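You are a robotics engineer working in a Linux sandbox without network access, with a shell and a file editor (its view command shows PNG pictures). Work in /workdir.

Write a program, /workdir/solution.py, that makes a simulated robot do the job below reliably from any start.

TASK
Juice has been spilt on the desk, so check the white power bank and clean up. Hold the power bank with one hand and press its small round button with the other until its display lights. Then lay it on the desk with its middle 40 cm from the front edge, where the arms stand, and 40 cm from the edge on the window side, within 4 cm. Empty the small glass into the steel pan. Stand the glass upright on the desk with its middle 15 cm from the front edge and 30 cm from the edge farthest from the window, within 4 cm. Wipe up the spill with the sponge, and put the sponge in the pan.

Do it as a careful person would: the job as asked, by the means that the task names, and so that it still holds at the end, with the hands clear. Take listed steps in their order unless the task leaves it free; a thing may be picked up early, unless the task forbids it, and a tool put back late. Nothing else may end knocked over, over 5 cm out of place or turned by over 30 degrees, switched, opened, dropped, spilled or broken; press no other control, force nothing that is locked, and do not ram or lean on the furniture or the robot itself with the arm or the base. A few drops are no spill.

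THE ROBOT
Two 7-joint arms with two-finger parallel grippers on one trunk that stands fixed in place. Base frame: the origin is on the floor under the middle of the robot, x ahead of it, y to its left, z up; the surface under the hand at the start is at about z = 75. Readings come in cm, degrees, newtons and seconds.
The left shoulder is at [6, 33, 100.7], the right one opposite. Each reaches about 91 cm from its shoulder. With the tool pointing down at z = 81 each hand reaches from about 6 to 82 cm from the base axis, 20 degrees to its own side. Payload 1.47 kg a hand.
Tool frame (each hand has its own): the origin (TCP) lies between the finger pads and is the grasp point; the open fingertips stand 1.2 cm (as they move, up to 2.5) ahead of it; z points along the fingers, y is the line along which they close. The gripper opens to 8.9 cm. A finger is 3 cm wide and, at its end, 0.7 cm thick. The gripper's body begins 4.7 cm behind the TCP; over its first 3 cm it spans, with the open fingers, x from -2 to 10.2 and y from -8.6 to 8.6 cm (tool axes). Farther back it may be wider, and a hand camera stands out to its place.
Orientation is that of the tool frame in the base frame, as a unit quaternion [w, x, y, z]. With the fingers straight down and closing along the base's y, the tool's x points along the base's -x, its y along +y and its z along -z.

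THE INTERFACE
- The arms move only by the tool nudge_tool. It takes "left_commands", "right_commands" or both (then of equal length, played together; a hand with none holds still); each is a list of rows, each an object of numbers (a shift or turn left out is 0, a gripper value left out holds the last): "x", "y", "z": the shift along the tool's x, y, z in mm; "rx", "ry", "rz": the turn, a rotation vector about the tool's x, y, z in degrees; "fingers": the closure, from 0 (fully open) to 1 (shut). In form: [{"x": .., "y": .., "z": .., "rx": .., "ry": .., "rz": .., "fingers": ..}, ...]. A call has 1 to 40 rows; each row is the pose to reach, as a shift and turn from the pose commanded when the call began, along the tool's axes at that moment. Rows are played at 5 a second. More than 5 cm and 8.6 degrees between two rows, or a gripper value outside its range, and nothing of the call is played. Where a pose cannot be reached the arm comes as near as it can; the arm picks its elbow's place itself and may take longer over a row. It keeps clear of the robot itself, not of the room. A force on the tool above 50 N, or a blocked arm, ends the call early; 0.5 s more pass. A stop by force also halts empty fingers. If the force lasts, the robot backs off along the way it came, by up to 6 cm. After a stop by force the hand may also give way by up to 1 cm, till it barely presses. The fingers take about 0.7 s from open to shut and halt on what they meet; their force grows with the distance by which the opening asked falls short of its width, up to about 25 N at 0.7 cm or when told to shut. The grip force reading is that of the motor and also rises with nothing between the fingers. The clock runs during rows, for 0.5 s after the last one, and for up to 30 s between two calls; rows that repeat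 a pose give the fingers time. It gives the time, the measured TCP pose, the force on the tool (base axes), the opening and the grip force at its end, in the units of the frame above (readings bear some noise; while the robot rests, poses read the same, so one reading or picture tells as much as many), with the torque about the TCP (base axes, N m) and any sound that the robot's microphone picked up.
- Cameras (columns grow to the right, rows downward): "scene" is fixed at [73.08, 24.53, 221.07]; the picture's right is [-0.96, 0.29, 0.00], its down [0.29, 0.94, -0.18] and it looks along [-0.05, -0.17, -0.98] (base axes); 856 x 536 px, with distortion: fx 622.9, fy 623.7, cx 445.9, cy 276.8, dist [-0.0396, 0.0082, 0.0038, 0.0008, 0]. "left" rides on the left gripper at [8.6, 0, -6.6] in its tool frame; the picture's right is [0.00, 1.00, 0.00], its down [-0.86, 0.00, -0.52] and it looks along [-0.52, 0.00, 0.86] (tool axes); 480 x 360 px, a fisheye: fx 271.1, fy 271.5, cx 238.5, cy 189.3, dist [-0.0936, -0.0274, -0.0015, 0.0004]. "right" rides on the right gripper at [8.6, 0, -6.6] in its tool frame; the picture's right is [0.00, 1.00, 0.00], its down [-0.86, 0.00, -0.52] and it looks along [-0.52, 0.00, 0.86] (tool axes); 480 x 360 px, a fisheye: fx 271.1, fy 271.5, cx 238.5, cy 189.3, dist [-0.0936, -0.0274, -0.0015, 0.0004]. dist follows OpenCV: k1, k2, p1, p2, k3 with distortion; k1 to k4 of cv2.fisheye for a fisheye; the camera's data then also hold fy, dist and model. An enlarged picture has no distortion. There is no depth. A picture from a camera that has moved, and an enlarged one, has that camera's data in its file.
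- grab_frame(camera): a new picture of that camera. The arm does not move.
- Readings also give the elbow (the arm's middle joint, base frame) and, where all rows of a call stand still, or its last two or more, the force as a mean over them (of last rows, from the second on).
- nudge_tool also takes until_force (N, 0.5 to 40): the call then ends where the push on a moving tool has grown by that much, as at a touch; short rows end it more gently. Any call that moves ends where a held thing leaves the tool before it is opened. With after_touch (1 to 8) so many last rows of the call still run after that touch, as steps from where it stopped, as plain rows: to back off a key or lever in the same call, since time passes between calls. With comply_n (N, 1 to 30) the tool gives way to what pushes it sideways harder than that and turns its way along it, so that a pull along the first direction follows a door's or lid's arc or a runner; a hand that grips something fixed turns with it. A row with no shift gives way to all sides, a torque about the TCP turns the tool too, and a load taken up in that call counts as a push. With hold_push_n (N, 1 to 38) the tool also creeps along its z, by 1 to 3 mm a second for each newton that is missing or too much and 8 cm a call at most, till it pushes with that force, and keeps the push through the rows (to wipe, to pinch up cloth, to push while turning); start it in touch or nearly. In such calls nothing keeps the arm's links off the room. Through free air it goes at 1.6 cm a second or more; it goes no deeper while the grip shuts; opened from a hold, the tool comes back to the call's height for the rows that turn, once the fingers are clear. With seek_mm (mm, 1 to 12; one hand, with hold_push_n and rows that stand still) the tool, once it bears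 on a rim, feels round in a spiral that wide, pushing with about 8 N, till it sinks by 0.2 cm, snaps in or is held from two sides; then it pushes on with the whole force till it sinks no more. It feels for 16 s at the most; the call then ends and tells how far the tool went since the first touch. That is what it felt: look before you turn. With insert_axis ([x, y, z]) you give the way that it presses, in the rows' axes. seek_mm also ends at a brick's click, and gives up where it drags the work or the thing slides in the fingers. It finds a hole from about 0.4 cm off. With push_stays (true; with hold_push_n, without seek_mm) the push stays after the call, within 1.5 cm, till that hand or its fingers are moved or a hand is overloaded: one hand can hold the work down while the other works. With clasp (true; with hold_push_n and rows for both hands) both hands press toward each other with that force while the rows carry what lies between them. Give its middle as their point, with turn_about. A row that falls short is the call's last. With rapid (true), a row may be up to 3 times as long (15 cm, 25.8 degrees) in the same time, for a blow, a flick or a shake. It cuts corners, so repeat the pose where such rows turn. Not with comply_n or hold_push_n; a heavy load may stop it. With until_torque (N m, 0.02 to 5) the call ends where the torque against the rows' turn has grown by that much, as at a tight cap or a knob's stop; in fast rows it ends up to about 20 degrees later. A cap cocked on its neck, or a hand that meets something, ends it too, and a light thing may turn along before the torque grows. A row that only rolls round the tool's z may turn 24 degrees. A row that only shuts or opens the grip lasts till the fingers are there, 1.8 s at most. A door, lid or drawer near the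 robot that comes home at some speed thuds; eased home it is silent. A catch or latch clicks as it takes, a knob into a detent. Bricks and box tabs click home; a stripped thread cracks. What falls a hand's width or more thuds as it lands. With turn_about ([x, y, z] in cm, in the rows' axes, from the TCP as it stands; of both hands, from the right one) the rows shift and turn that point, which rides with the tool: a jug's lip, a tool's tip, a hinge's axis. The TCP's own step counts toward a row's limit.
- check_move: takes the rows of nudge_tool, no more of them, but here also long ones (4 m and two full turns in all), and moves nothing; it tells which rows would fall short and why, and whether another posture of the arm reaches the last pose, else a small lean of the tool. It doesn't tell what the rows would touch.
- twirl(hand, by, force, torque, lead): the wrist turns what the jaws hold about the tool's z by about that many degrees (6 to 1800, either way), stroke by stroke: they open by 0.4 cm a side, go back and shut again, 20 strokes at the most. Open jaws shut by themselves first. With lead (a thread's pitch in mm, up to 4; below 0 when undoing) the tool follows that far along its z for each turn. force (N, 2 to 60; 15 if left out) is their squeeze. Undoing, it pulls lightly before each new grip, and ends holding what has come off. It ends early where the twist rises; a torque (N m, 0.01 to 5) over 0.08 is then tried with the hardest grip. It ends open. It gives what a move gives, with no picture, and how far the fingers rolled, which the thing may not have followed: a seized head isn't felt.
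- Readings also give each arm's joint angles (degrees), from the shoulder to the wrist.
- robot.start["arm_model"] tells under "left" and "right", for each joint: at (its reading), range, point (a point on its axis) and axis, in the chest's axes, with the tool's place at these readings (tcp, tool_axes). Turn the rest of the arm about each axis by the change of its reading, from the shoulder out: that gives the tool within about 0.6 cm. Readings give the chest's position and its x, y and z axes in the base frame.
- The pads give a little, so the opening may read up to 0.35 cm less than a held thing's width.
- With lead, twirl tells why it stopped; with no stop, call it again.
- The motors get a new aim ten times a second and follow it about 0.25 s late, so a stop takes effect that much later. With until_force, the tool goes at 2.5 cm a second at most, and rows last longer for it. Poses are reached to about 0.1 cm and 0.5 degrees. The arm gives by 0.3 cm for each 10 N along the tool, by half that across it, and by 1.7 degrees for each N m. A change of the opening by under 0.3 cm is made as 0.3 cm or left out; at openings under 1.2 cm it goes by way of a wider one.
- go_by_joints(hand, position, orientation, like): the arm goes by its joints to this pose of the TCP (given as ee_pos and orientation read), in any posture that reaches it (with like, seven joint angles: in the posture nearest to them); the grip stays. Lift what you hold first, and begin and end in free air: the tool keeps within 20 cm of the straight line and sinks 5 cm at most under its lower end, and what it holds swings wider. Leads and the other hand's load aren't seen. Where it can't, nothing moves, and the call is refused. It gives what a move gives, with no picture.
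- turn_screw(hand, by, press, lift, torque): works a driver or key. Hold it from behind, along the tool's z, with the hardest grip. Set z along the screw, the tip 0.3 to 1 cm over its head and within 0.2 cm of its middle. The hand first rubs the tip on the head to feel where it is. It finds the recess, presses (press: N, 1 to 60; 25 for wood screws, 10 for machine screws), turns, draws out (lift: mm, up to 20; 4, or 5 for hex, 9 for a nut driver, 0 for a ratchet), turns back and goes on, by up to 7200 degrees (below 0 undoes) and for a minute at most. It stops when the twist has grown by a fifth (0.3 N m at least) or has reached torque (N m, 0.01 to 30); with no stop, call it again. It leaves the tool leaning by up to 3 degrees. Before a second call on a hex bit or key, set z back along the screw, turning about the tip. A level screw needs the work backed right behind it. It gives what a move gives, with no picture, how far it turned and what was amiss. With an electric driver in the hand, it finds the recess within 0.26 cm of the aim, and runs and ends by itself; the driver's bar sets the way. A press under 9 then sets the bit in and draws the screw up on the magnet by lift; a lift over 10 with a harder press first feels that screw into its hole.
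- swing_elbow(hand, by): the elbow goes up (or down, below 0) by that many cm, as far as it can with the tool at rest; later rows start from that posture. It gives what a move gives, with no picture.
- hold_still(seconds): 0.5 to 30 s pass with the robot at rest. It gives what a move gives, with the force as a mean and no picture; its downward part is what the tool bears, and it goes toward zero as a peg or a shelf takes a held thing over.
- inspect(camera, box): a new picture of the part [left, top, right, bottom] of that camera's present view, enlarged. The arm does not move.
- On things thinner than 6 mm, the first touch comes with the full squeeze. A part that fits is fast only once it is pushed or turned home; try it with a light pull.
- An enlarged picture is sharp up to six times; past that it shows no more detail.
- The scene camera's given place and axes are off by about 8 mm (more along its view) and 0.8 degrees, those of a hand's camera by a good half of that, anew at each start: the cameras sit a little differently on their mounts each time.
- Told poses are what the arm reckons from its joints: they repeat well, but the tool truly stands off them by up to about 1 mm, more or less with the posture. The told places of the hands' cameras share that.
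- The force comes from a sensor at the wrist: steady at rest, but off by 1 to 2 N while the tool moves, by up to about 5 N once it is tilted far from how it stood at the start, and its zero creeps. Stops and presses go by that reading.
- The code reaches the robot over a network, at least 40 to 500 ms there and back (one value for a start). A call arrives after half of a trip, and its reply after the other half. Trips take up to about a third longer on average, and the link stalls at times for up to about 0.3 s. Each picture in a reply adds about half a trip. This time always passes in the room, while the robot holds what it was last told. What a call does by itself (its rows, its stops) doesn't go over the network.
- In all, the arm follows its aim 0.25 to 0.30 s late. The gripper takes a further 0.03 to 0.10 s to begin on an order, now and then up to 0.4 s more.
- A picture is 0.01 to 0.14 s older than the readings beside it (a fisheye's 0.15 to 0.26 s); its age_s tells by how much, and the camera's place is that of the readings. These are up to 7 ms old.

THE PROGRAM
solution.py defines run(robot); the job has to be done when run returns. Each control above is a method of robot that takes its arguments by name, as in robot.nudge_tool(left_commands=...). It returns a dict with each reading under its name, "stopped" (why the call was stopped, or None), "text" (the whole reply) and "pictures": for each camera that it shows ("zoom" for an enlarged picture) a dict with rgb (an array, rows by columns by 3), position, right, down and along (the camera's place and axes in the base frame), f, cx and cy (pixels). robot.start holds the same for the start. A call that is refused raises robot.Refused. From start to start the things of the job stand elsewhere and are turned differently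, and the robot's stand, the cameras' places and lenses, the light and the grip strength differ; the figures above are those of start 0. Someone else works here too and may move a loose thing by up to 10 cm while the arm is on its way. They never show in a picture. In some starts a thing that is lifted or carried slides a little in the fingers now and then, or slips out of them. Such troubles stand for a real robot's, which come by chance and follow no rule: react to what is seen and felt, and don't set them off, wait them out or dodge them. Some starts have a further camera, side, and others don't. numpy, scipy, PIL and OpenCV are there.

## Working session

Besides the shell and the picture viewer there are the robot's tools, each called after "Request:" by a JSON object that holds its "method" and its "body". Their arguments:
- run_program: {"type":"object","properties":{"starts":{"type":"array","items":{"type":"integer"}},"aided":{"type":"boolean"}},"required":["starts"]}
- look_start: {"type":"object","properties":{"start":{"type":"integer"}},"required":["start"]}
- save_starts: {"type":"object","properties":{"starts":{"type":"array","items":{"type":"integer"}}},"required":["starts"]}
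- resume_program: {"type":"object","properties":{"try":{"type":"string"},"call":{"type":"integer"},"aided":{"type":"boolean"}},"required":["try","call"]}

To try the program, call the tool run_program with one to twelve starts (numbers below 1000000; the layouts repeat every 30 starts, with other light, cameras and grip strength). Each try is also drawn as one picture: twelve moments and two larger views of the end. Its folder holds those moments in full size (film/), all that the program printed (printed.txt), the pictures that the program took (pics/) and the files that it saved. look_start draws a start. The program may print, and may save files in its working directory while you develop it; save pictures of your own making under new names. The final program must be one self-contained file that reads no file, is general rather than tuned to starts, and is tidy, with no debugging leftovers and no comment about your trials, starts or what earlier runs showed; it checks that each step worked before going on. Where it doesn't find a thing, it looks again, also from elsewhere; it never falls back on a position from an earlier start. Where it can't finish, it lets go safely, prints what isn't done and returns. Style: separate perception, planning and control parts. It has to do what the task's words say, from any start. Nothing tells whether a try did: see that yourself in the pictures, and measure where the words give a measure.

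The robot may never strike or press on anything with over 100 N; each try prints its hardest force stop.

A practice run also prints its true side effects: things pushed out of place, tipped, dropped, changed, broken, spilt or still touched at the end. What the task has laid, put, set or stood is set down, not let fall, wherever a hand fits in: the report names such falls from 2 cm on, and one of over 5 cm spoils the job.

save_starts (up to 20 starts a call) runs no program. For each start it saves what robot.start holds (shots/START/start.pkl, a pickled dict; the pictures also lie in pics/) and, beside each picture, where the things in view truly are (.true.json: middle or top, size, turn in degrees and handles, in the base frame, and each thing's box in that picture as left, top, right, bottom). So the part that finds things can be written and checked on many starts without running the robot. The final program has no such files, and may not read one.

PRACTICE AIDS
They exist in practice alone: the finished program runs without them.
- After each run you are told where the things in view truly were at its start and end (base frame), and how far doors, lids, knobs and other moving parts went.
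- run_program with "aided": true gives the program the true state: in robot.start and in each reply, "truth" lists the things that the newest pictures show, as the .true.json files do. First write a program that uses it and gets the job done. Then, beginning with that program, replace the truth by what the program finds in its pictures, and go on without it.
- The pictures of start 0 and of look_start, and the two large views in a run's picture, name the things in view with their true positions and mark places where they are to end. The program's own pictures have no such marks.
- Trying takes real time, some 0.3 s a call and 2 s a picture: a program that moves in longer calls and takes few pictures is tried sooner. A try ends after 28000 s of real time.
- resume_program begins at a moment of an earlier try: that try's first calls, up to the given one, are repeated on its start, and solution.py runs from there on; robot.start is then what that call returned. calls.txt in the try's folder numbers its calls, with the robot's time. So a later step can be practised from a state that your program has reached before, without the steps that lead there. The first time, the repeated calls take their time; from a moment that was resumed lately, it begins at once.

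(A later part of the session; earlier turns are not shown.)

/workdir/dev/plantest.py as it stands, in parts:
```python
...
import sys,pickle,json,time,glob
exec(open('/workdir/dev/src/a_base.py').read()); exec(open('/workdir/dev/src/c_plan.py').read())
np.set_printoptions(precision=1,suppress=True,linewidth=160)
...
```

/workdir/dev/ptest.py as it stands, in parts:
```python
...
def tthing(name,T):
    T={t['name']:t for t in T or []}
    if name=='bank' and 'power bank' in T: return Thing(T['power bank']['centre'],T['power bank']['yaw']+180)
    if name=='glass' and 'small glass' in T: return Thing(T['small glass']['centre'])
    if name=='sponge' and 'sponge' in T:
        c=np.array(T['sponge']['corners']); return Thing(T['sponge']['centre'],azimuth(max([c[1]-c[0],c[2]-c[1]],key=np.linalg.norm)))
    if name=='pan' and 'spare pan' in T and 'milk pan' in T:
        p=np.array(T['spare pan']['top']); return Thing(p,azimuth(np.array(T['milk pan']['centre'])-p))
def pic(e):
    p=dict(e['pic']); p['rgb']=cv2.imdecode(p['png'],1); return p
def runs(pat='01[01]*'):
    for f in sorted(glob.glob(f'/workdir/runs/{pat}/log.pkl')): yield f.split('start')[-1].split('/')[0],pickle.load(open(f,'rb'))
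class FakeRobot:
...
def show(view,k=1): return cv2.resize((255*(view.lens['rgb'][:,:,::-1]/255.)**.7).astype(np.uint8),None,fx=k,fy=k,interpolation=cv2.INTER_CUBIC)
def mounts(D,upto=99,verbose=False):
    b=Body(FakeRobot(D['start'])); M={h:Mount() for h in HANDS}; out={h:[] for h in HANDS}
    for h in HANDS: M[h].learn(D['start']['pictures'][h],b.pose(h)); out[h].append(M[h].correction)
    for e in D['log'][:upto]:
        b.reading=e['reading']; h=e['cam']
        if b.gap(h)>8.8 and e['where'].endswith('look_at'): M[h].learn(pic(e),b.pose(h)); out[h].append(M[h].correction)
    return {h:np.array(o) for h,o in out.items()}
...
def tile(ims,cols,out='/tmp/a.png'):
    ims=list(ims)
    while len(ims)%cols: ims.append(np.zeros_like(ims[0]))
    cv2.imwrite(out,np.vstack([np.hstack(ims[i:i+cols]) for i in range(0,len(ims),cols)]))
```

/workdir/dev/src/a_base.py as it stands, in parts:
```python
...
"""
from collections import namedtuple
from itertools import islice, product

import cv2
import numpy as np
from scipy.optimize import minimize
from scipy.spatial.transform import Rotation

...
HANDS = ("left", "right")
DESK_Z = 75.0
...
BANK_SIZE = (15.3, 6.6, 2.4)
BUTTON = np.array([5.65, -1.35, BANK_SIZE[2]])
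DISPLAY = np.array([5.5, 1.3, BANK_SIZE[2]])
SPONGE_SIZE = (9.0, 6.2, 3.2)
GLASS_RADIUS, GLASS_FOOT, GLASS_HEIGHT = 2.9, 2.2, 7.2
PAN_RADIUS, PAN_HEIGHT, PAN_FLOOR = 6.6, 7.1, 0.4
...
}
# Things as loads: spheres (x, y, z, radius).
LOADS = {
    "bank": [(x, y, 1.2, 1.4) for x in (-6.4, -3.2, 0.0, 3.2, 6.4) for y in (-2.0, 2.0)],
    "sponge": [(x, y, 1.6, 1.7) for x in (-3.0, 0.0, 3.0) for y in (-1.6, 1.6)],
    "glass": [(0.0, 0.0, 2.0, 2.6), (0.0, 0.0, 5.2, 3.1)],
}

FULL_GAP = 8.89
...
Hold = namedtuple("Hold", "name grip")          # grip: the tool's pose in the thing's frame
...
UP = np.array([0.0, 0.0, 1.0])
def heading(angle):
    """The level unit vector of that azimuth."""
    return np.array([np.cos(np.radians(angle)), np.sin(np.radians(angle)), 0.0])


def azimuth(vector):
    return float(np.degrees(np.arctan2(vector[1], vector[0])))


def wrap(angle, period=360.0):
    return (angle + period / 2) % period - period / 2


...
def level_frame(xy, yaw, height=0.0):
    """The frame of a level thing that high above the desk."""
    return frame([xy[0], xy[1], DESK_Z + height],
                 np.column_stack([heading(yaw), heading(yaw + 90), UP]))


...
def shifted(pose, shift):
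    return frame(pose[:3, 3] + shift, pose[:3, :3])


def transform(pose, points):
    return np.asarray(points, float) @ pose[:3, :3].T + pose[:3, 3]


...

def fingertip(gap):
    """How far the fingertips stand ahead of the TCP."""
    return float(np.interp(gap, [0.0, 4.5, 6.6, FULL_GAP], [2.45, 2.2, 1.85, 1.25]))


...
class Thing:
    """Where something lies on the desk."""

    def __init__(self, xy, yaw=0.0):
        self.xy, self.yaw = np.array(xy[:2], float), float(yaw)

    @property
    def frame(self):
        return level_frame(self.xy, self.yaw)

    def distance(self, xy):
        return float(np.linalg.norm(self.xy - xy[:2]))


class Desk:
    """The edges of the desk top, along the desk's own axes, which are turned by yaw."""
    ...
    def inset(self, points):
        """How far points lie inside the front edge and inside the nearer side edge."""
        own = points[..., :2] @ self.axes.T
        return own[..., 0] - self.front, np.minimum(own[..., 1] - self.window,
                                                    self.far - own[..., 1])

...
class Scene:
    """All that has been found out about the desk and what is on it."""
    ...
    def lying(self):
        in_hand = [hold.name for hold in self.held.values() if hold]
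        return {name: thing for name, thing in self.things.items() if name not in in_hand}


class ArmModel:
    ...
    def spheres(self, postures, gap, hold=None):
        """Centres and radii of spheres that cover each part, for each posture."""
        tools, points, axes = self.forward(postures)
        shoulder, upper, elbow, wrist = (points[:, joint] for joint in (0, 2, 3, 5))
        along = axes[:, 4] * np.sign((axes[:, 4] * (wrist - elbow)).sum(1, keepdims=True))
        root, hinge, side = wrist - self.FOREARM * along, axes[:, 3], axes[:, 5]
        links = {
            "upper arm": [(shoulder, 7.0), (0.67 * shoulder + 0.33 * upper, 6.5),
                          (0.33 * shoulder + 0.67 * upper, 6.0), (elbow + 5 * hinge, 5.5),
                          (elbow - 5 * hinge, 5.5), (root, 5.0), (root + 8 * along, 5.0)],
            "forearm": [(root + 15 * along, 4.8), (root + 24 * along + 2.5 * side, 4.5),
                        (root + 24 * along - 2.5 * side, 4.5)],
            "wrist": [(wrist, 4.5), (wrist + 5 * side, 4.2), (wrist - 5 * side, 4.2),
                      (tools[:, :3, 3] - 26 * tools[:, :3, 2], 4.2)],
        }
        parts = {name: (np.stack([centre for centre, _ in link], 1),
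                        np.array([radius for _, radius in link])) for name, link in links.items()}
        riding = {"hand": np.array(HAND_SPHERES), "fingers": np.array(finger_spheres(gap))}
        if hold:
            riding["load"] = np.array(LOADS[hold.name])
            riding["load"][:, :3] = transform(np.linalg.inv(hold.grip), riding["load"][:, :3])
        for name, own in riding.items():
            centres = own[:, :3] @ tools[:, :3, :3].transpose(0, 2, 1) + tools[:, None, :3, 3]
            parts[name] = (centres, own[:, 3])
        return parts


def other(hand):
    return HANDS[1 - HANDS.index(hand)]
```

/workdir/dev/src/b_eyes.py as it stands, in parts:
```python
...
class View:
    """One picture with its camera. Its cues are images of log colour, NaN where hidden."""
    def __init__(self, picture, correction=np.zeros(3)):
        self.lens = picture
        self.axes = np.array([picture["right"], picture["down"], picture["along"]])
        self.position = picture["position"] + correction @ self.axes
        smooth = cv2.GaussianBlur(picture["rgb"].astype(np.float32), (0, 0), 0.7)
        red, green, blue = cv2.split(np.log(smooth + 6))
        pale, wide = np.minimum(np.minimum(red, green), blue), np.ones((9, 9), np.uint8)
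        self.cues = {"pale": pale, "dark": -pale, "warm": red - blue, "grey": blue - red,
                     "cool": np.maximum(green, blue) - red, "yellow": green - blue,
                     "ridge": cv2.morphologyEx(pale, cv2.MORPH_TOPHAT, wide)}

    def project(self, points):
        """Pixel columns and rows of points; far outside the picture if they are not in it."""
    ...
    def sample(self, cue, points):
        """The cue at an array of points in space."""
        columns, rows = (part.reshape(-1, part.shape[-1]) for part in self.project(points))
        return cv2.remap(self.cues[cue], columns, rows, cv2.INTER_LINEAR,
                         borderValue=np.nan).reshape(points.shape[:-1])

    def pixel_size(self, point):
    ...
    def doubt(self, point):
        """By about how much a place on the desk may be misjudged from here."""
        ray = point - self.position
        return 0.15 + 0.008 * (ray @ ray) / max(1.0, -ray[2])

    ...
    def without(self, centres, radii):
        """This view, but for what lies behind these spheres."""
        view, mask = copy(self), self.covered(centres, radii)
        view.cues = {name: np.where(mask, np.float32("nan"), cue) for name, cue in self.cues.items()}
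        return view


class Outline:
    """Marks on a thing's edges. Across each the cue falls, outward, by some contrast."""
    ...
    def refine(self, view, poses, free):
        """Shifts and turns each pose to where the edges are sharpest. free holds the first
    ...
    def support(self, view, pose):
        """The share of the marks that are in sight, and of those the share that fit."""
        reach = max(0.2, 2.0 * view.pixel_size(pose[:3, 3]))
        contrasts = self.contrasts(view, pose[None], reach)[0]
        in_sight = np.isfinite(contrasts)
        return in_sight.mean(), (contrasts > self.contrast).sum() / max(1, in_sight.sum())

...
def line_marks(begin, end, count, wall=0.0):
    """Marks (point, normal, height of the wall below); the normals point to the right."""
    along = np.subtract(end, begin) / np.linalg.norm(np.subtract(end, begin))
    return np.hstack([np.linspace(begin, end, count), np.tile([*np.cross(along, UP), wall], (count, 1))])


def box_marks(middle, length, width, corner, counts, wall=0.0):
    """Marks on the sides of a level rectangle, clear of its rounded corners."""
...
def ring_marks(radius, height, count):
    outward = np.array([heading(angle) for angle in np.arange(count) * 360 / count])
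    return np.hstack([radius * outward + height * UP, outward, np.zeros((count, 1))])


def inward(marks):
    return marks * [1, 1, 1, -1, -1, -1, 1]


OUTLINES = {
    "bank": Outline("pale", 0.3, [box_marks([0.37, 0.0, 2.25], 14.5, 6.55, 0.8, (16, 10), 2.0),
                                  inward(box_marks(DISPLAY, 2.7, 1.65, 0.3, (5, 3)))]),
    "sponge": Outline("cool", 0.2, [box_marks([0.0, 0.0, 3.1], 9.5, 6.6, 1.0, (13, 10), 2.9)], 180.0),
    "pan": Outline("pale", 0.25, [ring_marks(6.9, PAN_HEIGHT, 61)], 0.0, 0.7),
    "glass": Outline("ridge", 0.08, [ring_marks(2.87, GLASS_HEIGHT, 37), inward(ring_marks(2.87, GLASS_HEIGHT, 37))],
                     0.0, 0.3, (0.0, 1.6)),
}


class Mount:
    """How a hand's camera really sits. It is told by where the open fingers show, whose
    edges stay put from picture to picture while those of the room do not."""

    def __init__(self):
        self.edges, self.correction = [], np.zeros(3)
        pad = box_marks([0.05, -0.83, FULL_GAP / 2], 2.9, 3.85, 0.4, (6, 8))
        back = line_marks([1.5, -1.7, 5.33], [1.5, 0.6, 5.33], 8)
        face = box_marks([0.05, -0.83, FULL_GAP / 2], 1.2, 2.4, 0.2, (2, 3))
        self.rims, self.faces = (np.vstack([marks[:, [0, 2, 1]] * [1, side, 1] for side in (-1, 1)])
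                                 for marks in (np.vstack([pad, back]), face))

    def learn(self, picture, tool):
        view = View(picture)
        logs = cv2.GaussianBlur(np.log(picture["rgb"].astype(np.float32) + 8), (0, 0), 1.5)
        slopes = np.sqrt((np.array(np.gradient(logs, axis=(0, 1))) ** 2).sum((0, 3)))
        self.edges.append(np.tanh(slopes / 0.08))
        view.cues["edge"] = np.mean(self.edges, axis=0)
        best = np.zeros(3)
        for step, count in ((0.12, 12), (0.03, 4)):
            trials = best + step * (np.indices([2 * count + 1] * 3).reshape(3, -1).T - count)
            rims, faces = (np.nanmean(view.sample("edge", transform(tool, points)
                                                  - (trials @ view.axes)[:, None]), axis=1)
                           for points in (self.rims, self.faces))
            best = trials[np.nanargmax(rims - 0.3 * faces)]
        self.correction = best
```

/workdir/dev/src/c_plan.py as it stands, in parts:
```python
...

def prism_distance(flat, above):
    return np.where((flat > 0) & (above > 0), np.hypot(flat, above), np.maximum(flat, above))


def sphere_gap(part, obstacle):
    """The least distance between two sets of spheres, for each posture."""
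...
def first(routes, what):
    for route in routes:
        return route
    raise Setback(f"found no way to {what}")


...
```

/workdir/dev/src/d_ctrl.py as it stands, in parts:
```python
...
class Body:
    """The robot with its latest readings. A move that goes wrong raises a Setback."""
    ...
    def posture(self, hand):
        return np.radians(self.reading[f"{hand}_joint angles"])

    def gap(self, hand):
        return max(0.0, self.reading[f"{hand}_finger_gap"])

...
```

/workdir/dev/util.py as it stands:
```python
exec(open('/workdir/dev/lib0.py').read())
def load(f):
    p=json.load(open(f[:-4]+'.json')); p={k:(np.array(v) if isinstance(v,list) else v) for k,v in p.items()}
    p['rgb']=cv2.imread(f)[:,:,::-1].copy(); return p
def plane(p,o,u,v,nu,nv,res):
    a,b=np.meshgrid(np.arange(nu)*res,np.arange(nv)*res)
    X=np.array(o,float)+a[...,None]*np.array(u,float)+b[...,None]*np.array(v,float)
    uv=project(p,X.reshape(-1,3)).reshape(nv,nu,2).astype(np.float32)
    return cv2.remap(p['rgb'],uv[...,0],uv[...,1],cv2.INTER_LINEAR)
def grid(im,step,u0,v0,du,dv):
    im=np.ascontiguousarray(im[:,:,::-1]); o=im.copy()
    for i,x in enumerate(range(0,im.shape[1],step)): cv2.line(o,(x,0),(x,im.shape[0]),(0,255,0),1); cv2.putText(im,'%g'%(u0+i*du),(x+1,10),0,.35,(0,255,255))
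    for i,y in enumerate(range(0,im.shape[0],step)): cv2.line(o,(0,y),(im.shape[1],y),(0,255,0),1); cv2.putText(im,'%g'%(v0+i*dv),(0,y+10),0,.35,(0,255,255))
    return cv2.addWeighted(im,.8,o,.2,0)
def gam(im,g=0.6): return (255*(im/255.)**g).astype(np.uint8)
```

View /tmp/a.png

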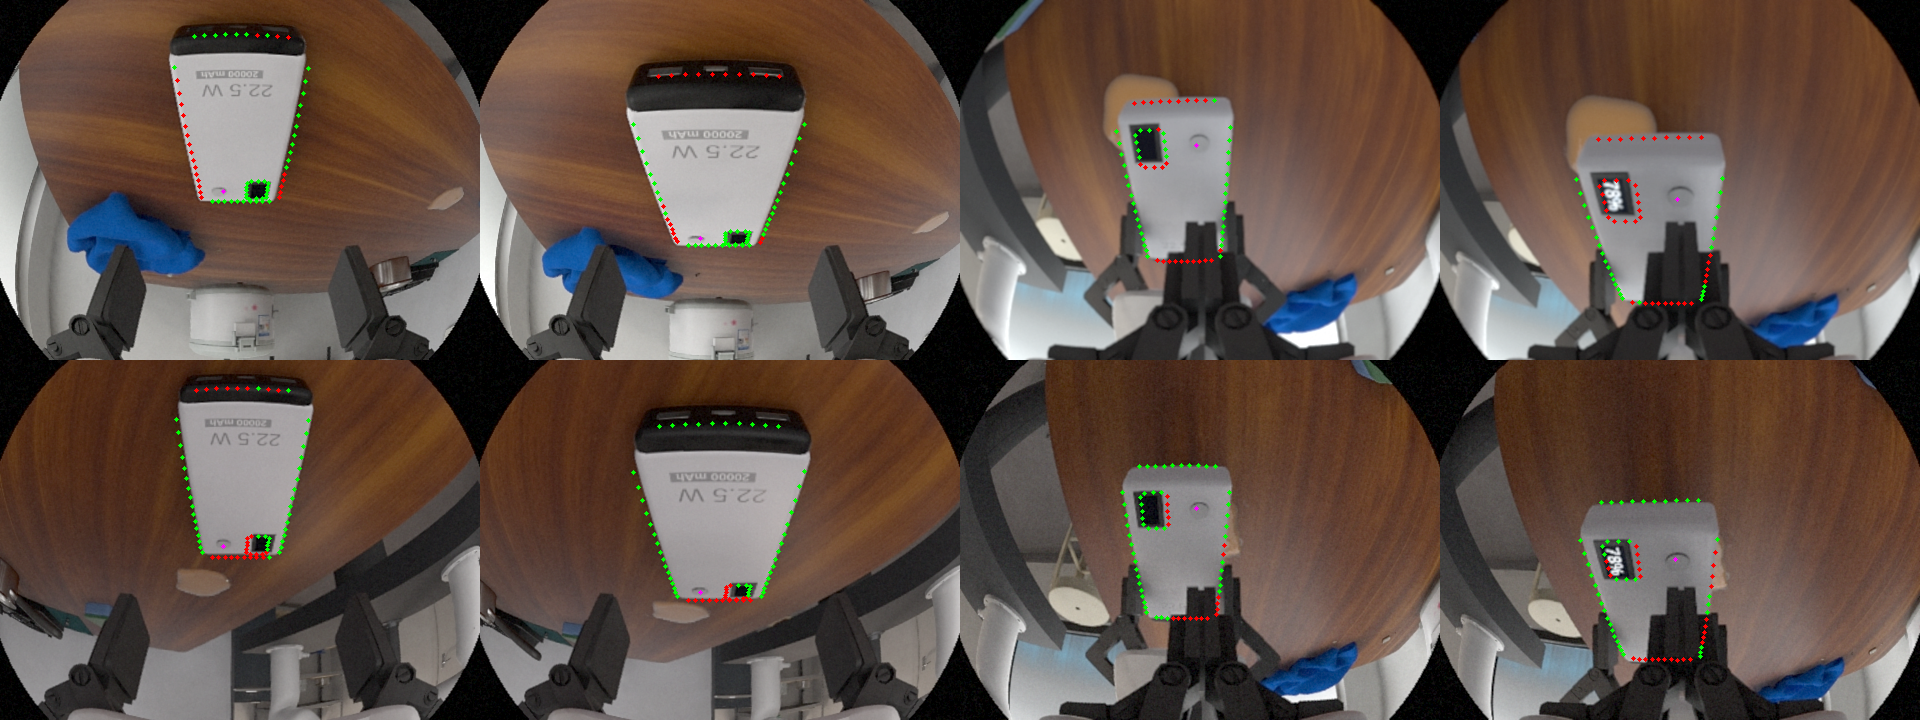

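```bash
cd /workdir/dev; python3 - <<'E'
s=open('src/a_base.py').read()
s=s.replace("from collections import namedtuple\n","from collections import namedtuple\nfrom copy import copy\n").replace("from scipy.optimize import minimize\n","")
s=s.replace("DISPLAY = np.array([5.5, 1.3, BANK_SIZE[2]])","DISPLAY = np.array([5.65, 1.62, BANK_SIZE[2]])")
s=s.replace("# Things as loads: spheres (x, y, z, radius).\nLOADS = {","# Things as loads, and as what hides the desk: spheres (x, y, z, radius).\nSPHERES = {")
s=s.replace('''    "glass": [(0.0, 0.0, 2.0, 2.6), (0.0, 0.0, 5.2, 3.1)],
''','''    "glass": [(0.0, 0.0, 2.0, 2.6), (0.0, 0.0, 5.2, 3.1)],
    "pan": [(0.0, 0.0, 4.0, 7.6)] + [(x, 0.0, 4.4 + 0.2 * x, 1.8) for x in range(8, 23, 2)],
''').replace("LOADS[hold.name]","SPHERES[hold.name]")
s=s.replace('''    """Where something lies on the desk."""

    def __init__(self, xy, yaw=0.0):
        self.xy, self.yaw = np.array(xy[:2], float), float(yaw)
''','''    """Where something lies on the desk, and by about how much that may be wrong."""

    def __init__(self, xy, yaw=0.0, doubt=2.0):
        self.xy, self.yaw, self.doubt = np.array(xy[:2], float), float(yaw), doubt
''')
s=s.replace('''def fingertip(gap):''','''def lattice(middle, half_sizes, step):
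    """Points on the desk round that middle, as an array by x and y."""
    xs, ys = (np.arange(-half, half + step / 2, step) for half in np.broadcast_to(half_sizes, 2))
    return np.stack(np.broadcast_arrays(middle[0] + xs[:, None], middle[1] + ys, DESK_Z), -1)


def prism_distance(flat, above):
    """The distance to an upright prism, from those to its outline and its top."""
    return np.where((flat > 0) & (above > 0), np.hypot(flat, above), np.maximum(flat, above))


def fingertip(gap):''')
open('src/a_base.py','w').write(s)
s=open('src/c_plan.py').read()
s=s.replace('''def prism_distance(flat, above):
    return np.where((flat > 0) & (above > 0), np.hypot(flat, above), np.maximum(flat, above))


''','')
open('src/c_plan.py','w').write(s)

s=open('src/b_eyes.py').read()
i=s.index('OUTLINES = {'); j=s.index('class Mount:')
s=s[:i]+'''OUTLINES = {
    "bank": Outline("pale", 0.25, [
        line_marks([-6.2, -3.28, 2.2], [6.8, -3.28, 2.2], 16, wall=1.9),
        line_marks([7.65, -2.5, 2.2], [7.65, 2.5, 2.2], 10, wall=1.9),
        line_marks([6.8, 3.28, 2.2], [-6.2, 3.28, 2.2], 16, wall=1.9),
        line_marks([-6.8, 2.5, 2.4], [-6.8, -2.5, 2.4], 10),
        inward(box_marks(DISPLAY, 2.65, 1.6, 0.3, (5, 3)))]),
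    "sponge": Outline("cool", 0.15, [box_marks([0.0, 0.0, 3.1], 9.5, 6.6, 1.0, (13, 10), 2.9)], 180.0),
    "pan": Outline("pale", 0.2, [ring_marks(7.0, PAN_HEIGHT, 61)], 0.0, 0.7),
    "glass": Outline("ridge", 0.08, [ring_marks(2.81, GLASS_HEIGHT, 37),
                                     inward(ring_marks(2.81, GLASS_HEIGHT, 37))], 0.0, 0.3, (0.0, 1.6)),
}
HANDLE = Outline("grey", 0.25, [line_marks([8.0, -1.2, 6.2], [20.0, -1.2, 8.8], 13),
                                line_marks([20.0, 1.2, 8.8], [8.0, 1.2, 6.2], 13)])


'''+s[j:]
s=s.replace('''"pale": pale, "dark": -pale, "warm"''','''"pale": pale, "warm"''')
s+='''

def find_edge(views, length, poses):
    """Of these poses for an edge of the wooden top (x points outward), the one that fits."""
    edge = Outline("warm", 0.2, [line_marks([0.0, -length / 2, 0.0], [0.0, length / 2, 0.0], 40)])
    scores = sum(edge.scores(view, poses, reach, 2.5) for view in views for reach in (0.5, 1.2, 3.5))
    best = poses[scores.argmax()]
    contrasts = np.vstack([edge.contrasts(view, best[None], 1.2) for view in views])
    in_sight, fitting = np.isfinite(contrasts).any(0), (contrasts > edge.contrast).any(0)
    return best if fitting.mean() > 0.4 and fitting.sum() > 0.75 * in_sight.sum() else None


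def find_desk(views):
    """The desk's front edge, and its side edges where they begin, or None."""
    front = find_edge(views, 80.0, np.array([
        level_frame(-distance * heading(180 + yaw), 180 + yaw)
        for distance, yaw in product(np.arange(12.0, 56.0, 0.25), np.arange(-8.0, 8.1, 0.5))]))
    if front is None:
        return None
    yaw, sides = wrap(azimuth(front[:3, 0]) - 180), []
    for outward in (yaw - 90, yaw + 90):
        sides.append(find_edge(views, 28.0, np.array([
            level_frame(front[:3, 3] + 18 * heading(yaw) + distance * heading(outward), outward)
            for distance in np.arange(25.0, 95.0, 0.25)])))
    if any(side is None for side in sides):
        return None
    return Desk(front[:3, 3] @ heading(yaw), *(side[:3, 3] @ heading(yaw + 90) for side in sides), yaw)


class Clutter:
    """What else is on the desk: all that no view shows as wood. Pale things count as tall."""

    CELL, LOW, TALL = 1.0, 7.0, 32.0

    def __init__(self, views, desk):
        self.cells = lattice([70.0, 0.0], [55.0, 90.0], self.CELL)
        warm, pale = (np.array([view.sample(cue, self.cells) for view in views]) for cue in ("warm", "pale"))
        wood = warm > 0.35
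        taken = np.isfinite(warm).any(0) & ~wood.any(0) & (np.minimum(*desk.inset(self.cells)) > 2.5)
        tall = taken & (pale > np.median(pale[wood]) + 1.1).any(0)
        self.maps = []
        for mask, least in ((taken, 3), (tall, 5)):
            mask = cv2.morphologyEx(mask.astype(np.uint8), cv2.MORPH_OPEN, np.ones((least, least)))
            self.maps.append(self.CELL * (cv2.distanceTransform(1 - mask, cv2.DIST_L2, 5)
                                          - cv2.distanceTransform(mask, cv2.DIST_L2, 5)).clip(-99, 99))

    def distances(self, points):
        """From points in space to the low and to the tall clutter."""
        index = np.rint((points[..., :2] - self.cells[0, 0, :2]) / self.CELL).astype(int)
        index = tuple(np.moveaxis(index.clip(0, np.array(self.cells.shape[:2]) - 1), -1, 0))
        return [prism_distance(flat[index], points[..., 2] - DESK_Z - height)
                for flat, height in zip(self.maps, (self.LOW, self.TALL))]


def find_stains(view, desk, middle, half_sizes):
    """(area, centre) of the milky orange patches on the wood there, the largest first."""
    step = 0.25
    cells = lattice(middle, half_sizes, step)
    pale, warm = view.sample("pale", cells), view.sample("warm", cells)
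    wood = (warm > 0.45) & (np.minimum(*desk.inset(cells)) > 1.0)
    if not wood.any():
        return []
    levels = (40 * np.where(wood, pale, np.median(pale[wood]))).astype(np.uint8)
    excess = cv2.GaussianBlur(levels / 40, (0, 0), 1.0) - cv2.medianBlur(levels, 71) / 40
    mask = cv2.morphologyEx((wood & (excess > 0.25)).astype(np.uint8), cv2.MORPH_OPEN, np.ones((4, 4)))
    count, labels = cv2.connectedComponents(mask)
    stains = [cells[labels == label] for label in range(1, count)]
    return sorted(((len(stain) * step ** 2, stain.mean(0)[:2]) for stain in stains),
                  key=lambda stain: -stain[0])


class Eyes:
    """Turns the hands' pictures into what the scene holds, and into checks of the work."""

    def __init__(self, body, scene, pictures):
        self.body, self.scene = body, scene
        self.mounts = {hand: Mount() for hand in HANDS}
        for hand, mount in self.mounts.items():
            mount.learn(pictures[hand], body.pose(hand))

    def view(self, hand, picture):
        """The view of a picture just taken, without what the robot itself hides."""
        if self.body.gap(hand) > FULL_GAP - 0.1 and len(self.mounts[hand].edges) < 8:
            self.mounts[hand].learn(picture, self.body.pose(hand))
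        parts = [part for side in HANDS for part in self.body.models[side].spheres(
            self.body.posture(side), self.body.gap(side)).values()]
        return View(picture, self.mounts[hand].correction).without(
            np.vstack([centres[0] for centres, _ in parts]),
            np.hstack([radii for _, radii in parts]) + 0.25)

    def load_pose(self, hand):
        return self.body.pose(hand) @ np.linalg.inv(self.scene.held[hand].grip)

    def _past(self, view, lying=()):
        """The view without what the loads, and these things on the desk, hide."""
        poses = [(hold.name, self.load_pose(hand), 0.6) for hand, hold in self.scene.held.items() if hold]
        poses += [(name, self.scene.things[name].frame, 1.5) for name in lying if name in SPHERES]
        for name, pose, margin in poses:
            spheres = np.array(SPHERES[name])
            view = view.without(transform(pose, spheres[:, :3]), spheres[:, 3] + margin)
        return view

    # ---- where things are -----------------------------------------------------------

    def _note(self, view, name, pose):
        """Takes a sighting over, unless a surer one agrees with it."""
        known, period = self.scene.things.get(name), OUTLINES[name].period
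        found = Thing(pose[:2, 3], known.yaw if known else 0.0, view.doubt(pose[:3, 3]))
        if period:
            found.yaw += wrap(azimuth(pose[:3, 0]) - found.yaw, period)
        elif name == "pan":
            turned = np.array([level_frame(found.xy, yaw) for yaw in range(0, 360, 2)])
            best = turned[HANDLE.scores(view, turned, 1.1, 2.0).argmax()]
            if (HANDLE.contrasts(view, best[None], 1.1) > HANDLE.contrast).mean() > 0.3:
                found.yaw = azimuth(best[:3, 0])
        if (not known or found.doubt < known.doubt + 0.1 or abs(wrap(found.yaw - known.yaw)) > 12
                or found.distance(known.xy) > 1.5 * (found.doubt + known.doubt)):
            self.scene.things[name] = found

    def _search(self, view, name, middle, half_sizes):
        """Looks for a thing anywhere in that area, and notes it; True if it is there."""
        outline = OUTLINES[name]
        places = lattice(middle, half_sizes, outline.grid).reshape(1, -1, 3)
        places = places[np.isfinite(view.sample("pale", places[0, :, None])).T]
        if self.scene.desk:
            places = places[np.minimum(*self.scene.desk.inset(places)) > 0]
        if not len(places):
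            return False
        pose = outline.search(view, places[:, :2], np.arange(0.0, outline.period or 1.0, 9.0))
        in_sight, fit = outline.support(view, pose)
        if in_sight > 0.6 and fit > 0.78:
            self._note(view, name, pose)
        return in_sight > 0.6 and fit > 0.78

    def _track(self, view, name):
        """Looks for a thing where it was, or if that place is empty, round about."""
        outline, known = OUTLINES[name], self.scene.things[name]
        if outline.support(view, known.frame)[0] < 0.25:
            return False
        yaws = known.yaw + np.array([-9.0, 0.0, 9.0] if outline.period else [0.0])
        pose = outline.search(view, lattice(known.xy, 1.5, 0.3).reshape(-1, 3)[:, :2], yaws)
        in_sight, fit = outline.support(view, pose)
        if fit > 0.75 and in_sight > (0.33 if name == "pan" else 0.62):
            self._note(view, name, pose)
            return True
        return self._search(view, name, known.xy, 13.0)

    def update(self, view):
        """Brings the things on the desk up to date; gives the names of those it finds."""
        view = self._past(view)
        seen = {name for name in self.scene.lying() if name in OUTLINES and self._track(view, name)}
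        if "spill" in self.scene.things and self._find_spill(view, self.scene.things["spill"].xy, 16.0):
            seen.add("spill")
        return seen

    def search(self, view, name):
        """Looks for a thing all over the desk; True if it is found."""
        if name == "spill":
            return self._find_spill(view, [60.0, 0.0], [45.0, 75.0])
        return self._search(self._past(view), name, [60.0, 0.0], [45.0, 75.0])

    def _find_spill(self, view, middle, half_sizes):
        view, known = self._past(view, self.scene.lying()), self.scene.things.get("spill")
        for area, xy in find_stains(view, self.scene.desk, middle, half_sizes):
            if 12 < area < 150 and np.isfinite(view.sample("pale", lattice(xy, 4.0, 1.0))).mean() > 0.9:
                found = Thing(xy, 0.0, view.doubt(np.append(xy, DESK_Z)))
                if not known or found.doubt < known.doubt:
                    self.scene.things["spill"] = found
                return True
        return False

    def survey(self, views):
        """Finds the desk and all on it; True if nothing is missed."""
        scene = self.scene
        scene.desk = find_desk(views)
        if not scene.desk:
            return False
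        for name, view in product([*OUTLINES, "spill"], views):
            self.search(view, name)
        scene.clutter = Clutter([self._past(view, scene.things) for view in views], scene.desk)
        return len(scene.things) > len(OUTLINES)

    def refine_hold(self, view, hand):
        """Measures how the bank really lies in that hand; True if it is seen there."""
        outline, pose = OUTLINES["bank"], self.load_pose(hand)
        poses = np.array([shifted(pose, shift) for shift in product(np.arange(-1.6, 1.7, 0.4), repeat=3)])
        poses = poses[np.argsort(-outline.scores(view, poses, 0.4, 1.5))[:3]]
        pose = outline.refine(view, poses, (0.3, 0.3, 0.5, 0.0, 3.0, 2.0))
        in_sight, fit = outline.support(view, pose)
        if in_sight > 0.4 and fit > 0.7:
            self.scene.held[hand] = Hold("bank", np.linalg.inv(pose) @ self.body.pose(hand))
        return in_sight > 0.4 and fit > 0.7

    # ---- how the work went ----------------------------------------------------------

    def display_is_lit(self, view, hand):
        """Whether figures as pale as the bank's case show within its display."""
        if not self.refine_hold(view, hand):
            return False
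        display, case = (view.sample("pale", transform(self.load_pose(hand), lattice(
            middle, [0.9, 0.4], 0.05) + (BANK_SIZE[2] - DESK_Z) * UP)) for middle in (DISPLAY, DISPLAY * [1, 0, 1]))
        return (display > np.nanmedian(case) - 0.4).mean() > 0.1

    def _share(self, view, name, height, half_size, cue, level):
        """The share of a level square over a thing's middle where a cue passes that level."""
        return (view.sample(cue, lattice(self.scene.things[name].xy, half_size, 0.2) + height * UP) > level).mean()

    def glass_is_empty(self, view):
        return self._share(view, "glass", 1.2, 1.2, "yellow", 1.1) < 0.3

    def sponge_is_in_pan(self, view):
        return self._share(view, "pan", SPONGE_SIZE[2], 4.0, "cool", 0.15) > 0.45

    def is_clean(self, view):
        """Whether the spill's place is in sight and bare. What is left becomes the spill."""
        spill, view = self.scene.things["spill"], self._past(view, self.scene.lying())
        for area, xy in find_stains(view, self.scene.desk, spill.xy, 16.0):
            if area > 1.0 and spill.distance(xy) < 7.0:
                self.scene.things["spill"] = Thing(xy)
                return False
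        return np.isfinite(view.sample("pale", lattice(spill.xy, 4.0, 0.5))).mean() > 0.7
'''
open('src/b_eyes.py','w').write(s)
E
cat > replay.py <<'E'
exec(open('/workdir/dev/ptest.py').read())
pat=sys.argv[1] if len(sys.argv)>1 else '01[01]*'
for s,D in runs(pat):
    t0=time.time(); b=Body(FakeRobot(D['start'])); sc=Scene(); ey=Eyes(b,sc,D['start']['pictures']); views=[]; out=[]; L=D['log']
    top=[t for t in D['start']['truth'] if t['name']=='repair desk'][0]['top']
    for i,e in enumerate(L):
        b.reading=e['reading']
        for h in HANDS:
            was=sc.held[h]; sc.held[h]=e['held'][h] and Hold(*e['held'][h])
        if i:
            for h in HANDS:
                p=L[i-1]['held'][h]
                if p and not e['held'][h]: sc.things[p[0]]=Thing(*e['things'][p[0]]) if 'stow' in e['where'] else Thing(*(lambda t:(t.xy,t.yaw))(tthing(p[0],e['truth']) or Thing(*e['things'][p[0]])))
        v=ey.view(e['cam'],pic(e)); w=e['where']
        if w.startswith('survey'):
            views.append(v)
            if len(views)==2:
                t1=time.time(); ok=ey.survey(views); d=sc.desk
                print('==',s,'survey',ok,'%.1fs'%(time.time()-t1),'desk err',d and np.array([d.front-top[0]+43.2,d.window-top[1]+60,d.far-top[1]-60,d.yaw]),
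                  {n:(t.distance(tthing(n,D['start']['truth']).xy) if n!='spill' else t.distance(np.array([top[0]-29.2,top[1]-7]))).__round__(1) for n,t in sc.things.items()})
                if not d: sc.desk=Desk(top[0]-43.2,top[1]-60,top[1]+60)
                for n in OUTLINES: sc.things.setdefault(n,tthing(n,D['start']['truth']))
                sc.things.setdefault('spill',Thing([top[0]-29.2,top[1]-7]))
            continue
        if w.endswith('press_button'):
            h=other(e['cam']); ok=ey.refine_hold(v,h); t=tthing('bank',e['truth']); z=[x for x in e['truth'] if x['name']=='power bank'][0]['centre'][2]-76.2
            er=transform(ey.load_pose(h),BUTTON)-transform(level_frame(t.xy,t.yaw,z),BUTTON)
            out.append(f"P{i}:{'' if ok else 'FAIL'}{np.linalg.norm(er[:2]):.2f},{er[2]:.1f}{'LIT' if ey.display_is_lit(v,h) else ''}"); continue
        if w=='clean_up>wipe': out.append(f'clean={ey.is_clean(v)}'); sc.things.pop('spill'); continue
        seen=ey.update(v)
        for n in sc.lying():
            t=tthing(n,e['truth'])
            if t and n in seen:
                er=t.distance(sc.things[n].xy); ye=abs(wrap(t.yaw-sc.things[n].yaw,{'sponge':180}.get(n,360)))*(n!='glass')
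                if er>.7 or ye>6: out.append(f'{i}:{n} off {er:.1f},{ye:.0f}')
        want={'check_bank':'bank','empty_glass':'glass','clean_up':'sponge'}[w.split('>')[0]]
        if 'over_pan' in w or w in('empty_glass>locate>look_at',) or 'stow_sponge>locate' in w: want='pan'
        if w=='clean_up>locate>look_at': want='pan' if L[i-1]['where']!=w else 'spill'
        if want in sc.lying() and want not in seen: out.append(f'{i}:NO {want}')
        if w=='empty_glass>put_at_goal>locate>look_at' or w=='empty_glass>fetch>locate>look_at': out.append(f'empty={ey._share(v,"glass",1.2,1.2,"yellow",1.1):.2f}')
        if want=='pan' and w.endswith('look_at'): out.append(f'inpan={ey._share(v,"pan",3.2,4,"cool",.15):.2f}')
        if want=='spill': k=sc.things['spill']; out.append(f'dirty={not ey.is_clean(v)}'); sc.things['spill']=k
    print('   ',' | '.join(out),'%.0fs'%(time.time()-t0))
E
python3 replay.py
```

```text
Traceback (most recent call last):
  File "/workdir/dev/replay.py", line 18, in <module>
    t1=time.time(); ok=ey.survey(views); d=sc.desk
                       ~~~~~~~~~^^^^^^^
  File "<string>", line 363, in survey
  File "<string>", line 344, in search
  File "<string>", line 308, in _search
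  File "<string>", line 34, in sample
cv2.error: OpenCV(4.12.0) /io/opencv/modules/imgproc/src/imgwarp.cpp:1713: error: (-215:Assertion failed) dst.cols < SHRT_MAX && dst.rows < SHRT_MAX && src.cols < SHRT_MAX && src.rows < SHRT_MAX in function 'remap'
```

```bash
cd /workdir/dev; python3 - <<'E'
s=open('src/b_eyes.py').read()
s=s.replace('''        columns, rows = (part.reshape(-1, part.shape[-1]) for part in self.project(points))
        return cv2.remap(self.cues[cue], columns, rows, cv2.INTER_LINEAR,
                         borderValue=np.nan).reshape(points.shape[:-1])
''','''        count = points.size // 3
        columns, rows = (np.resize(part, (count // 512 + 1, 512)) for part in self.project(points))
        values = cv2.remap(self.cues[cue], columns, rows, cv2.INTER_LINEAR, borderValue=np.nan)
        return values.ravel()[:count].reshape(points.shape[:-1])
''')
s=s.replace('''.reshape(1, -1, 3)
        places = places[np.isfinite(view.sample("pale", places[0, :, None])).T]
''','''
        places = places[np.isfinite(view.sample("pale", places))]
''')
open('src/b_eyes.py','w').write(s)
E
python3 replay.py
```

```text
== 0 survey True 1.9s desk err [ 0.75 -0.75 -0.    0.  ] {'bank': 0.3, 'sponge': 0.3, 'pan': 0.2, 'glass': 0.2, 'spill': 50.6}
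    5:NO bank | P7:0.42,0.2 | P8:0.29,0.0 | P9:0.22,-0.0LIT | P10:0.44,0.1LIT | inpan=0.00 | empty=0.85 | 19:NO pan | empty=0.00 | inpan=0.00 | 25:NO spill | dirty=True | clean=False | 33:NO pan | inpan=0.78 4s
== 1 survey False 0.2s desk err None {}
    P7:0.28,0.2 | P8:0.31,0.2 | P9:0.23,-0.0LIT | P10:0.23,0.0LIT | inpan=0.00 | empty=0.65 | 19:NO pan | 20:pan off 0.3,102 | empty=0.00 | inpan=0.00 | dirty=True | 29:NO sponge | clean=False | 33:pan off 0.1,88 | inpan=0.79 2s
== 12 survey True 1.9s desk err [ 0.75  0.5  -0.25  0.  ] {'bank': 0.2, 'sponge': 0.4, 'pan': 0.1, 'glass': 0.4, 'spill': 1.6}
    3:pan off 0.1,126 | 6:pan off 0.1,128 | P7:0.41,0.2 | P8:0.45,0.1 | P9:0.32,0.1LIT | P10:0.33,0.2LIT | 11:pan off 0.2,112 | 12:pan off 0.3,112 | inpan=0.00 | empty=0.54 | 19:NO pan | empty=0.00 | inpan=0.00 | dirty=True | 26:pan off 0.3,120 | clean=False | inpan=0.79 4s
== 13 survey True 1.9s desk err [ 0.75 -0.5  -0.    0.  ] {'bank': 0.3, 'sponge': 0.3, 'pan': 0.1, 'glass': 0.2, 'spill': 49.0}
    P7:0.21,0.1 | P8:0.04,0.0 | P9:0.01,0.0LIT | P10:0.03,-0.1LIT | inpan=0.00 | empty=0.64 | 20:pan off 0.1,139 | 23:pan off 0.1,139 | empty=0.00 | inpan=0.00 | 25:NO spill | dirty=True | 26:pan off 0.2,133 | clean=False | inpan=0.78 4s
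== 16 survey True 1.8s desk err [ 0.5 -0.   0.5  0. ] {'bank': 0.2, 'sponge': 0.3, 'pan': 0.1, 'glass': 0.4, 'spill': 50.9}
    2:pan off 0.2,37 | 3:pan off 0.1,139 | 6:pan off 0.2,139 | 7:pan off 0.1,139 | P22:0.12,0.2 | P23:0.05,0.1 | P24:0.13,0.1LIT | P25:0.06,0.2LIT | 27:pan off 0.1,139 | inpan=0.00 | empty=0.76 | 34:NO pan | empty=0.00 | inpan=0.00 | 40:NO spill | dirty=True | clean=False | inpan=0.79 4s
== 17 survey True 1.9s desk err [ 0.5  -0.5  -0.25  0.  ] {'bank': 0.2, 'sponge': 0.2, 'pan': 0.4, 'glass': 0.4, 'spill': 50.2}
    8:NO bank | P10:0.35,0.2 | P11:0.37,0.2 | P12:0.25,0.1LIT | P13:0.30,0.0LIT | inpan=0.00 | empty=0.91 | 22:NO pan | inpan=0.00 | 27:NO spill | dirty=True | clean=False | 35:NO pan | inpan=0.76 4s
== 2 survey False 1.8s desk err [ 0.75 -1.25 -0.5   0.5 ] {'bank': 0.2, 'sponge': 0.4, 'pan': 0.2, 'spill': 49.9}
    5:NO bank | P7:0.28,0.1 | P8:0.20,0.2 | P9:0.18,0.1LIT | P10:0.21,0.1LIT | inpan=0.00 | empty=0.94 | 19:NO pan | empty=0.00 | inpan=0.00 | 25:NO spill | dirty=True | clean=False | inpan=0.77 4s
== 21 survey False 1.8s desk err [ 1.25 -1.    0.25  0.  ] {'bank': 0.3, 'sponge': 0.4, 'glass': 0.4, 'spill': 50.6}
    P7:0.06,0.2 | P8:0.30,0.2 | P9:0.12,0.1LIT | P10:0.03,0.1LIT | inpan=0.00 | empty=0.64 | empty=0.00 | inpan=0.00 | 25:NO spill | dirty=True | clean=False | 33:NO pan | inpan=0.77 4s
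== 23 survey True 1.8s desk err [ 0.5 -0.5  0.5 -0.5] {'bank': 0.2, 'sponge': 0.3, 'pan': 0.4, 'glass': 0.1, 'spill': 49.2}
    P7:0.27,0.2 | P8:0.21,0.2 | P9:0.13,0.0LIT | P10:0.11,-0.1LIT | inpan=0.00 | empty=0.86 | 16:pan off 0.2,130 | 17:pan off 0.2,130 | 18:pan off 0.3,128 | 19:NO pan | empty=0.00 | inpan=0.00 | 25:NO spill | dirty=True | clean=False | 33:NO pan | inpan=0.78 5s
== 27 survey True 1.7s desk err [0.5  0.25 0.25 0.  ] {'bank': 0.6, 'sponge': 0.3, 'pan': 1.1, 'glass': 0.4, 'spill': 1.6}Traceback (most recent call last):
  File "/workdir/dev/replay.py", line 36, in <module>
    want={'check_bank':'bank','empty_glass':'glass','clean_up':'sponge'}[w.split('>')[0]]
         ~~~~~~~~~~~~~~~~~~~~~~~~~~~~~~~~~~~~~~~~~~~~~~~~~~~~~~~~~~~~~~~^^^^^^^^^^^^^^^^^
KeyError: 'recover'
```

```bash
cd /workdir/dev; cat > /tmp/t.py <<'E'
exec(open('ptest.py').read())
ims=[]
for s,D in runs():
    if s not in('0','1','13','21'): continue
    top=[t for t in D['start']['truth'] if t['name']=='repair desk'][0]['top']; desk=Desk(top[0]-43.2,top[1]-60,top[1]+60)
    for i in (1,25,32):
        v=View(pic(D['log'][i])); mid=[top[0]-29.2,top[1]-7] if i>1 else [top[0]-20,top[1]-27]; cells=lattice(mid,16 if i>1 else 32,.25)
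        pale,warm=v.sample('pale',cells),v.sample('warm',cells); wood=(warm>.45)&(np.minimum(*desk.inset(cells))>1)
        lv=(40*np.where(wood,pale,np.median(pale[wood]))).astype(np.uint8); ex=cv2.GaussianBlur(lv/40,(0,0),1.)-cv2.medianBlur(lv,71)/40
        g=np.nan_to_num(pale+v.sample('yellow',cells)); lv=(40*np.where(wood,g,np.median(g[wood]))).astype(np.uint8); eg=cv2.GaussianBlur(lv/40,(0,0),1.)-cv2.medianBlur(lv,71)/40
        for a in (ex,eg): ims.append(cv2.resize(cv2.applyColorMap(np.clip(a*255+64,0,255).astype(np.uint8),cv2.COLORMAP_TURBO)*wood[...,None].astype(np.uint8),(240,240))[::-1,::-1])
tile(ims,6)
E
python3 /tmp/t.py
```

```text
(no output)
```

View /tmp/a.png

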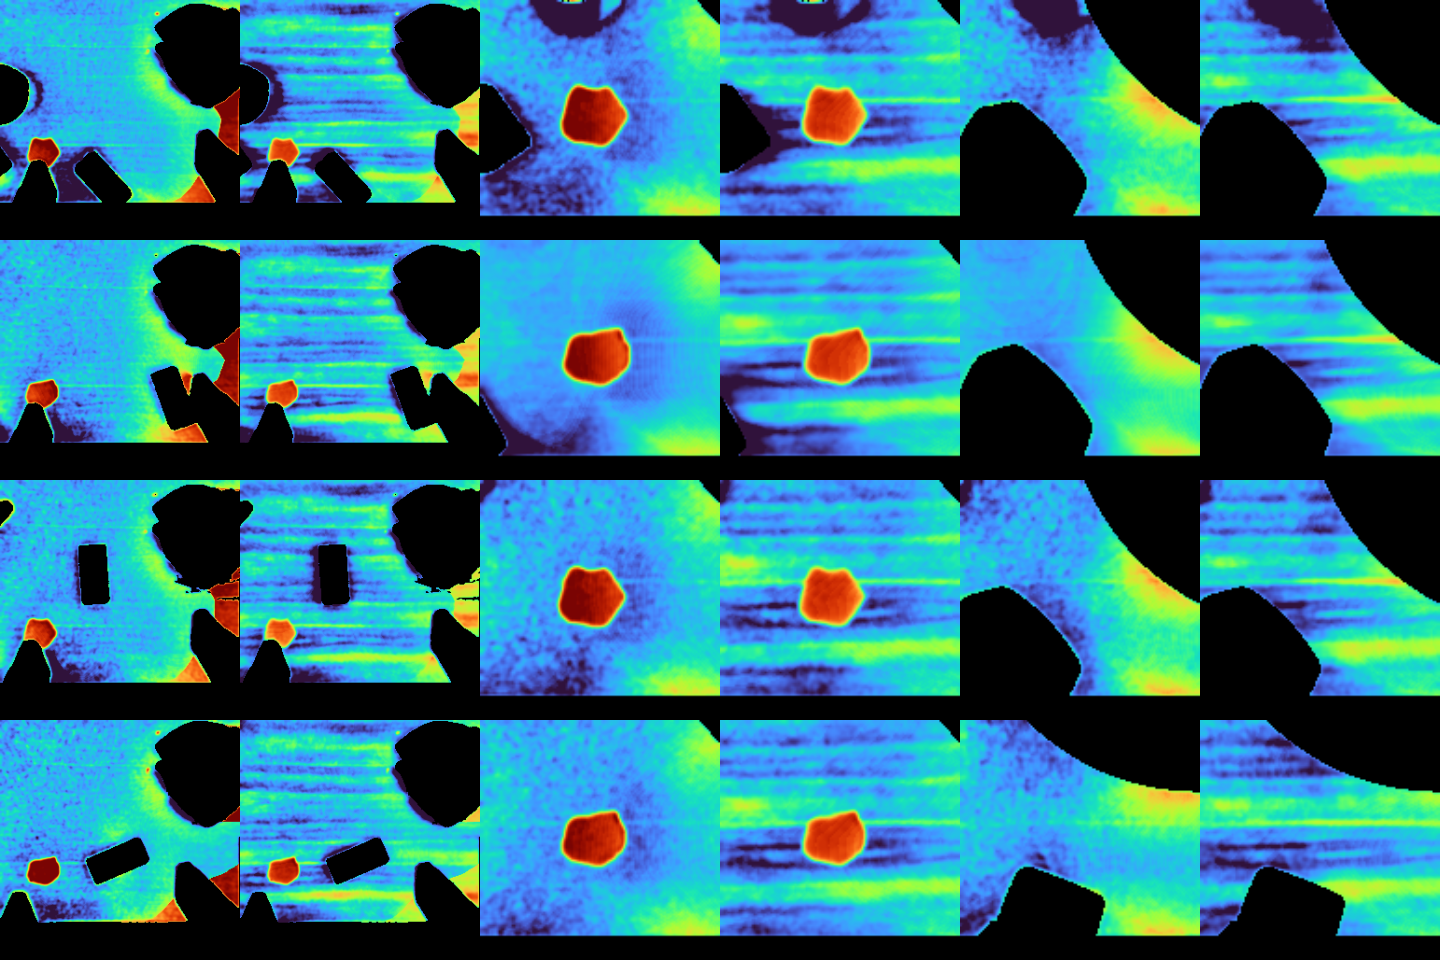

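```bash
cd /workdir/dev; cat > /tmp/t.py <<'E'
exec(open('ptest.py').read())
from util import grid
C=pickle.load(open('/tmp/corr.pkl','rb')); ims=[]
for s,D in runs():
    if s not in('1','21','2'): continue
    top=[t for t in D['start']['truth'] if t['name']=='repair desk'][0]['top']
    for i in (0,1):
        e=D['log'][i]; v=View(pic(e),C[s][e['cam']]); cells=lattice([top[0]-13.2,top[1]],[40,70],.25)[::-1,::-1]
        u,w=v.project(cells); im=cv2.remap(show(v),u,w,1)
        cv2.rectangle(im,(40,-5),(520,280),(0,255,0),1); wm=cv2.applyColorMap(np.clip(np.nan_to_num(v.sample('warm',cells))*128+64,0,255).astype(np.uint8),cv2.COLORMAP_TURBO); ims.append(im)
    ims.append(wm)
tile(ims,3)
E
python3 /tmp/t.py
```

```text
(no output)
```

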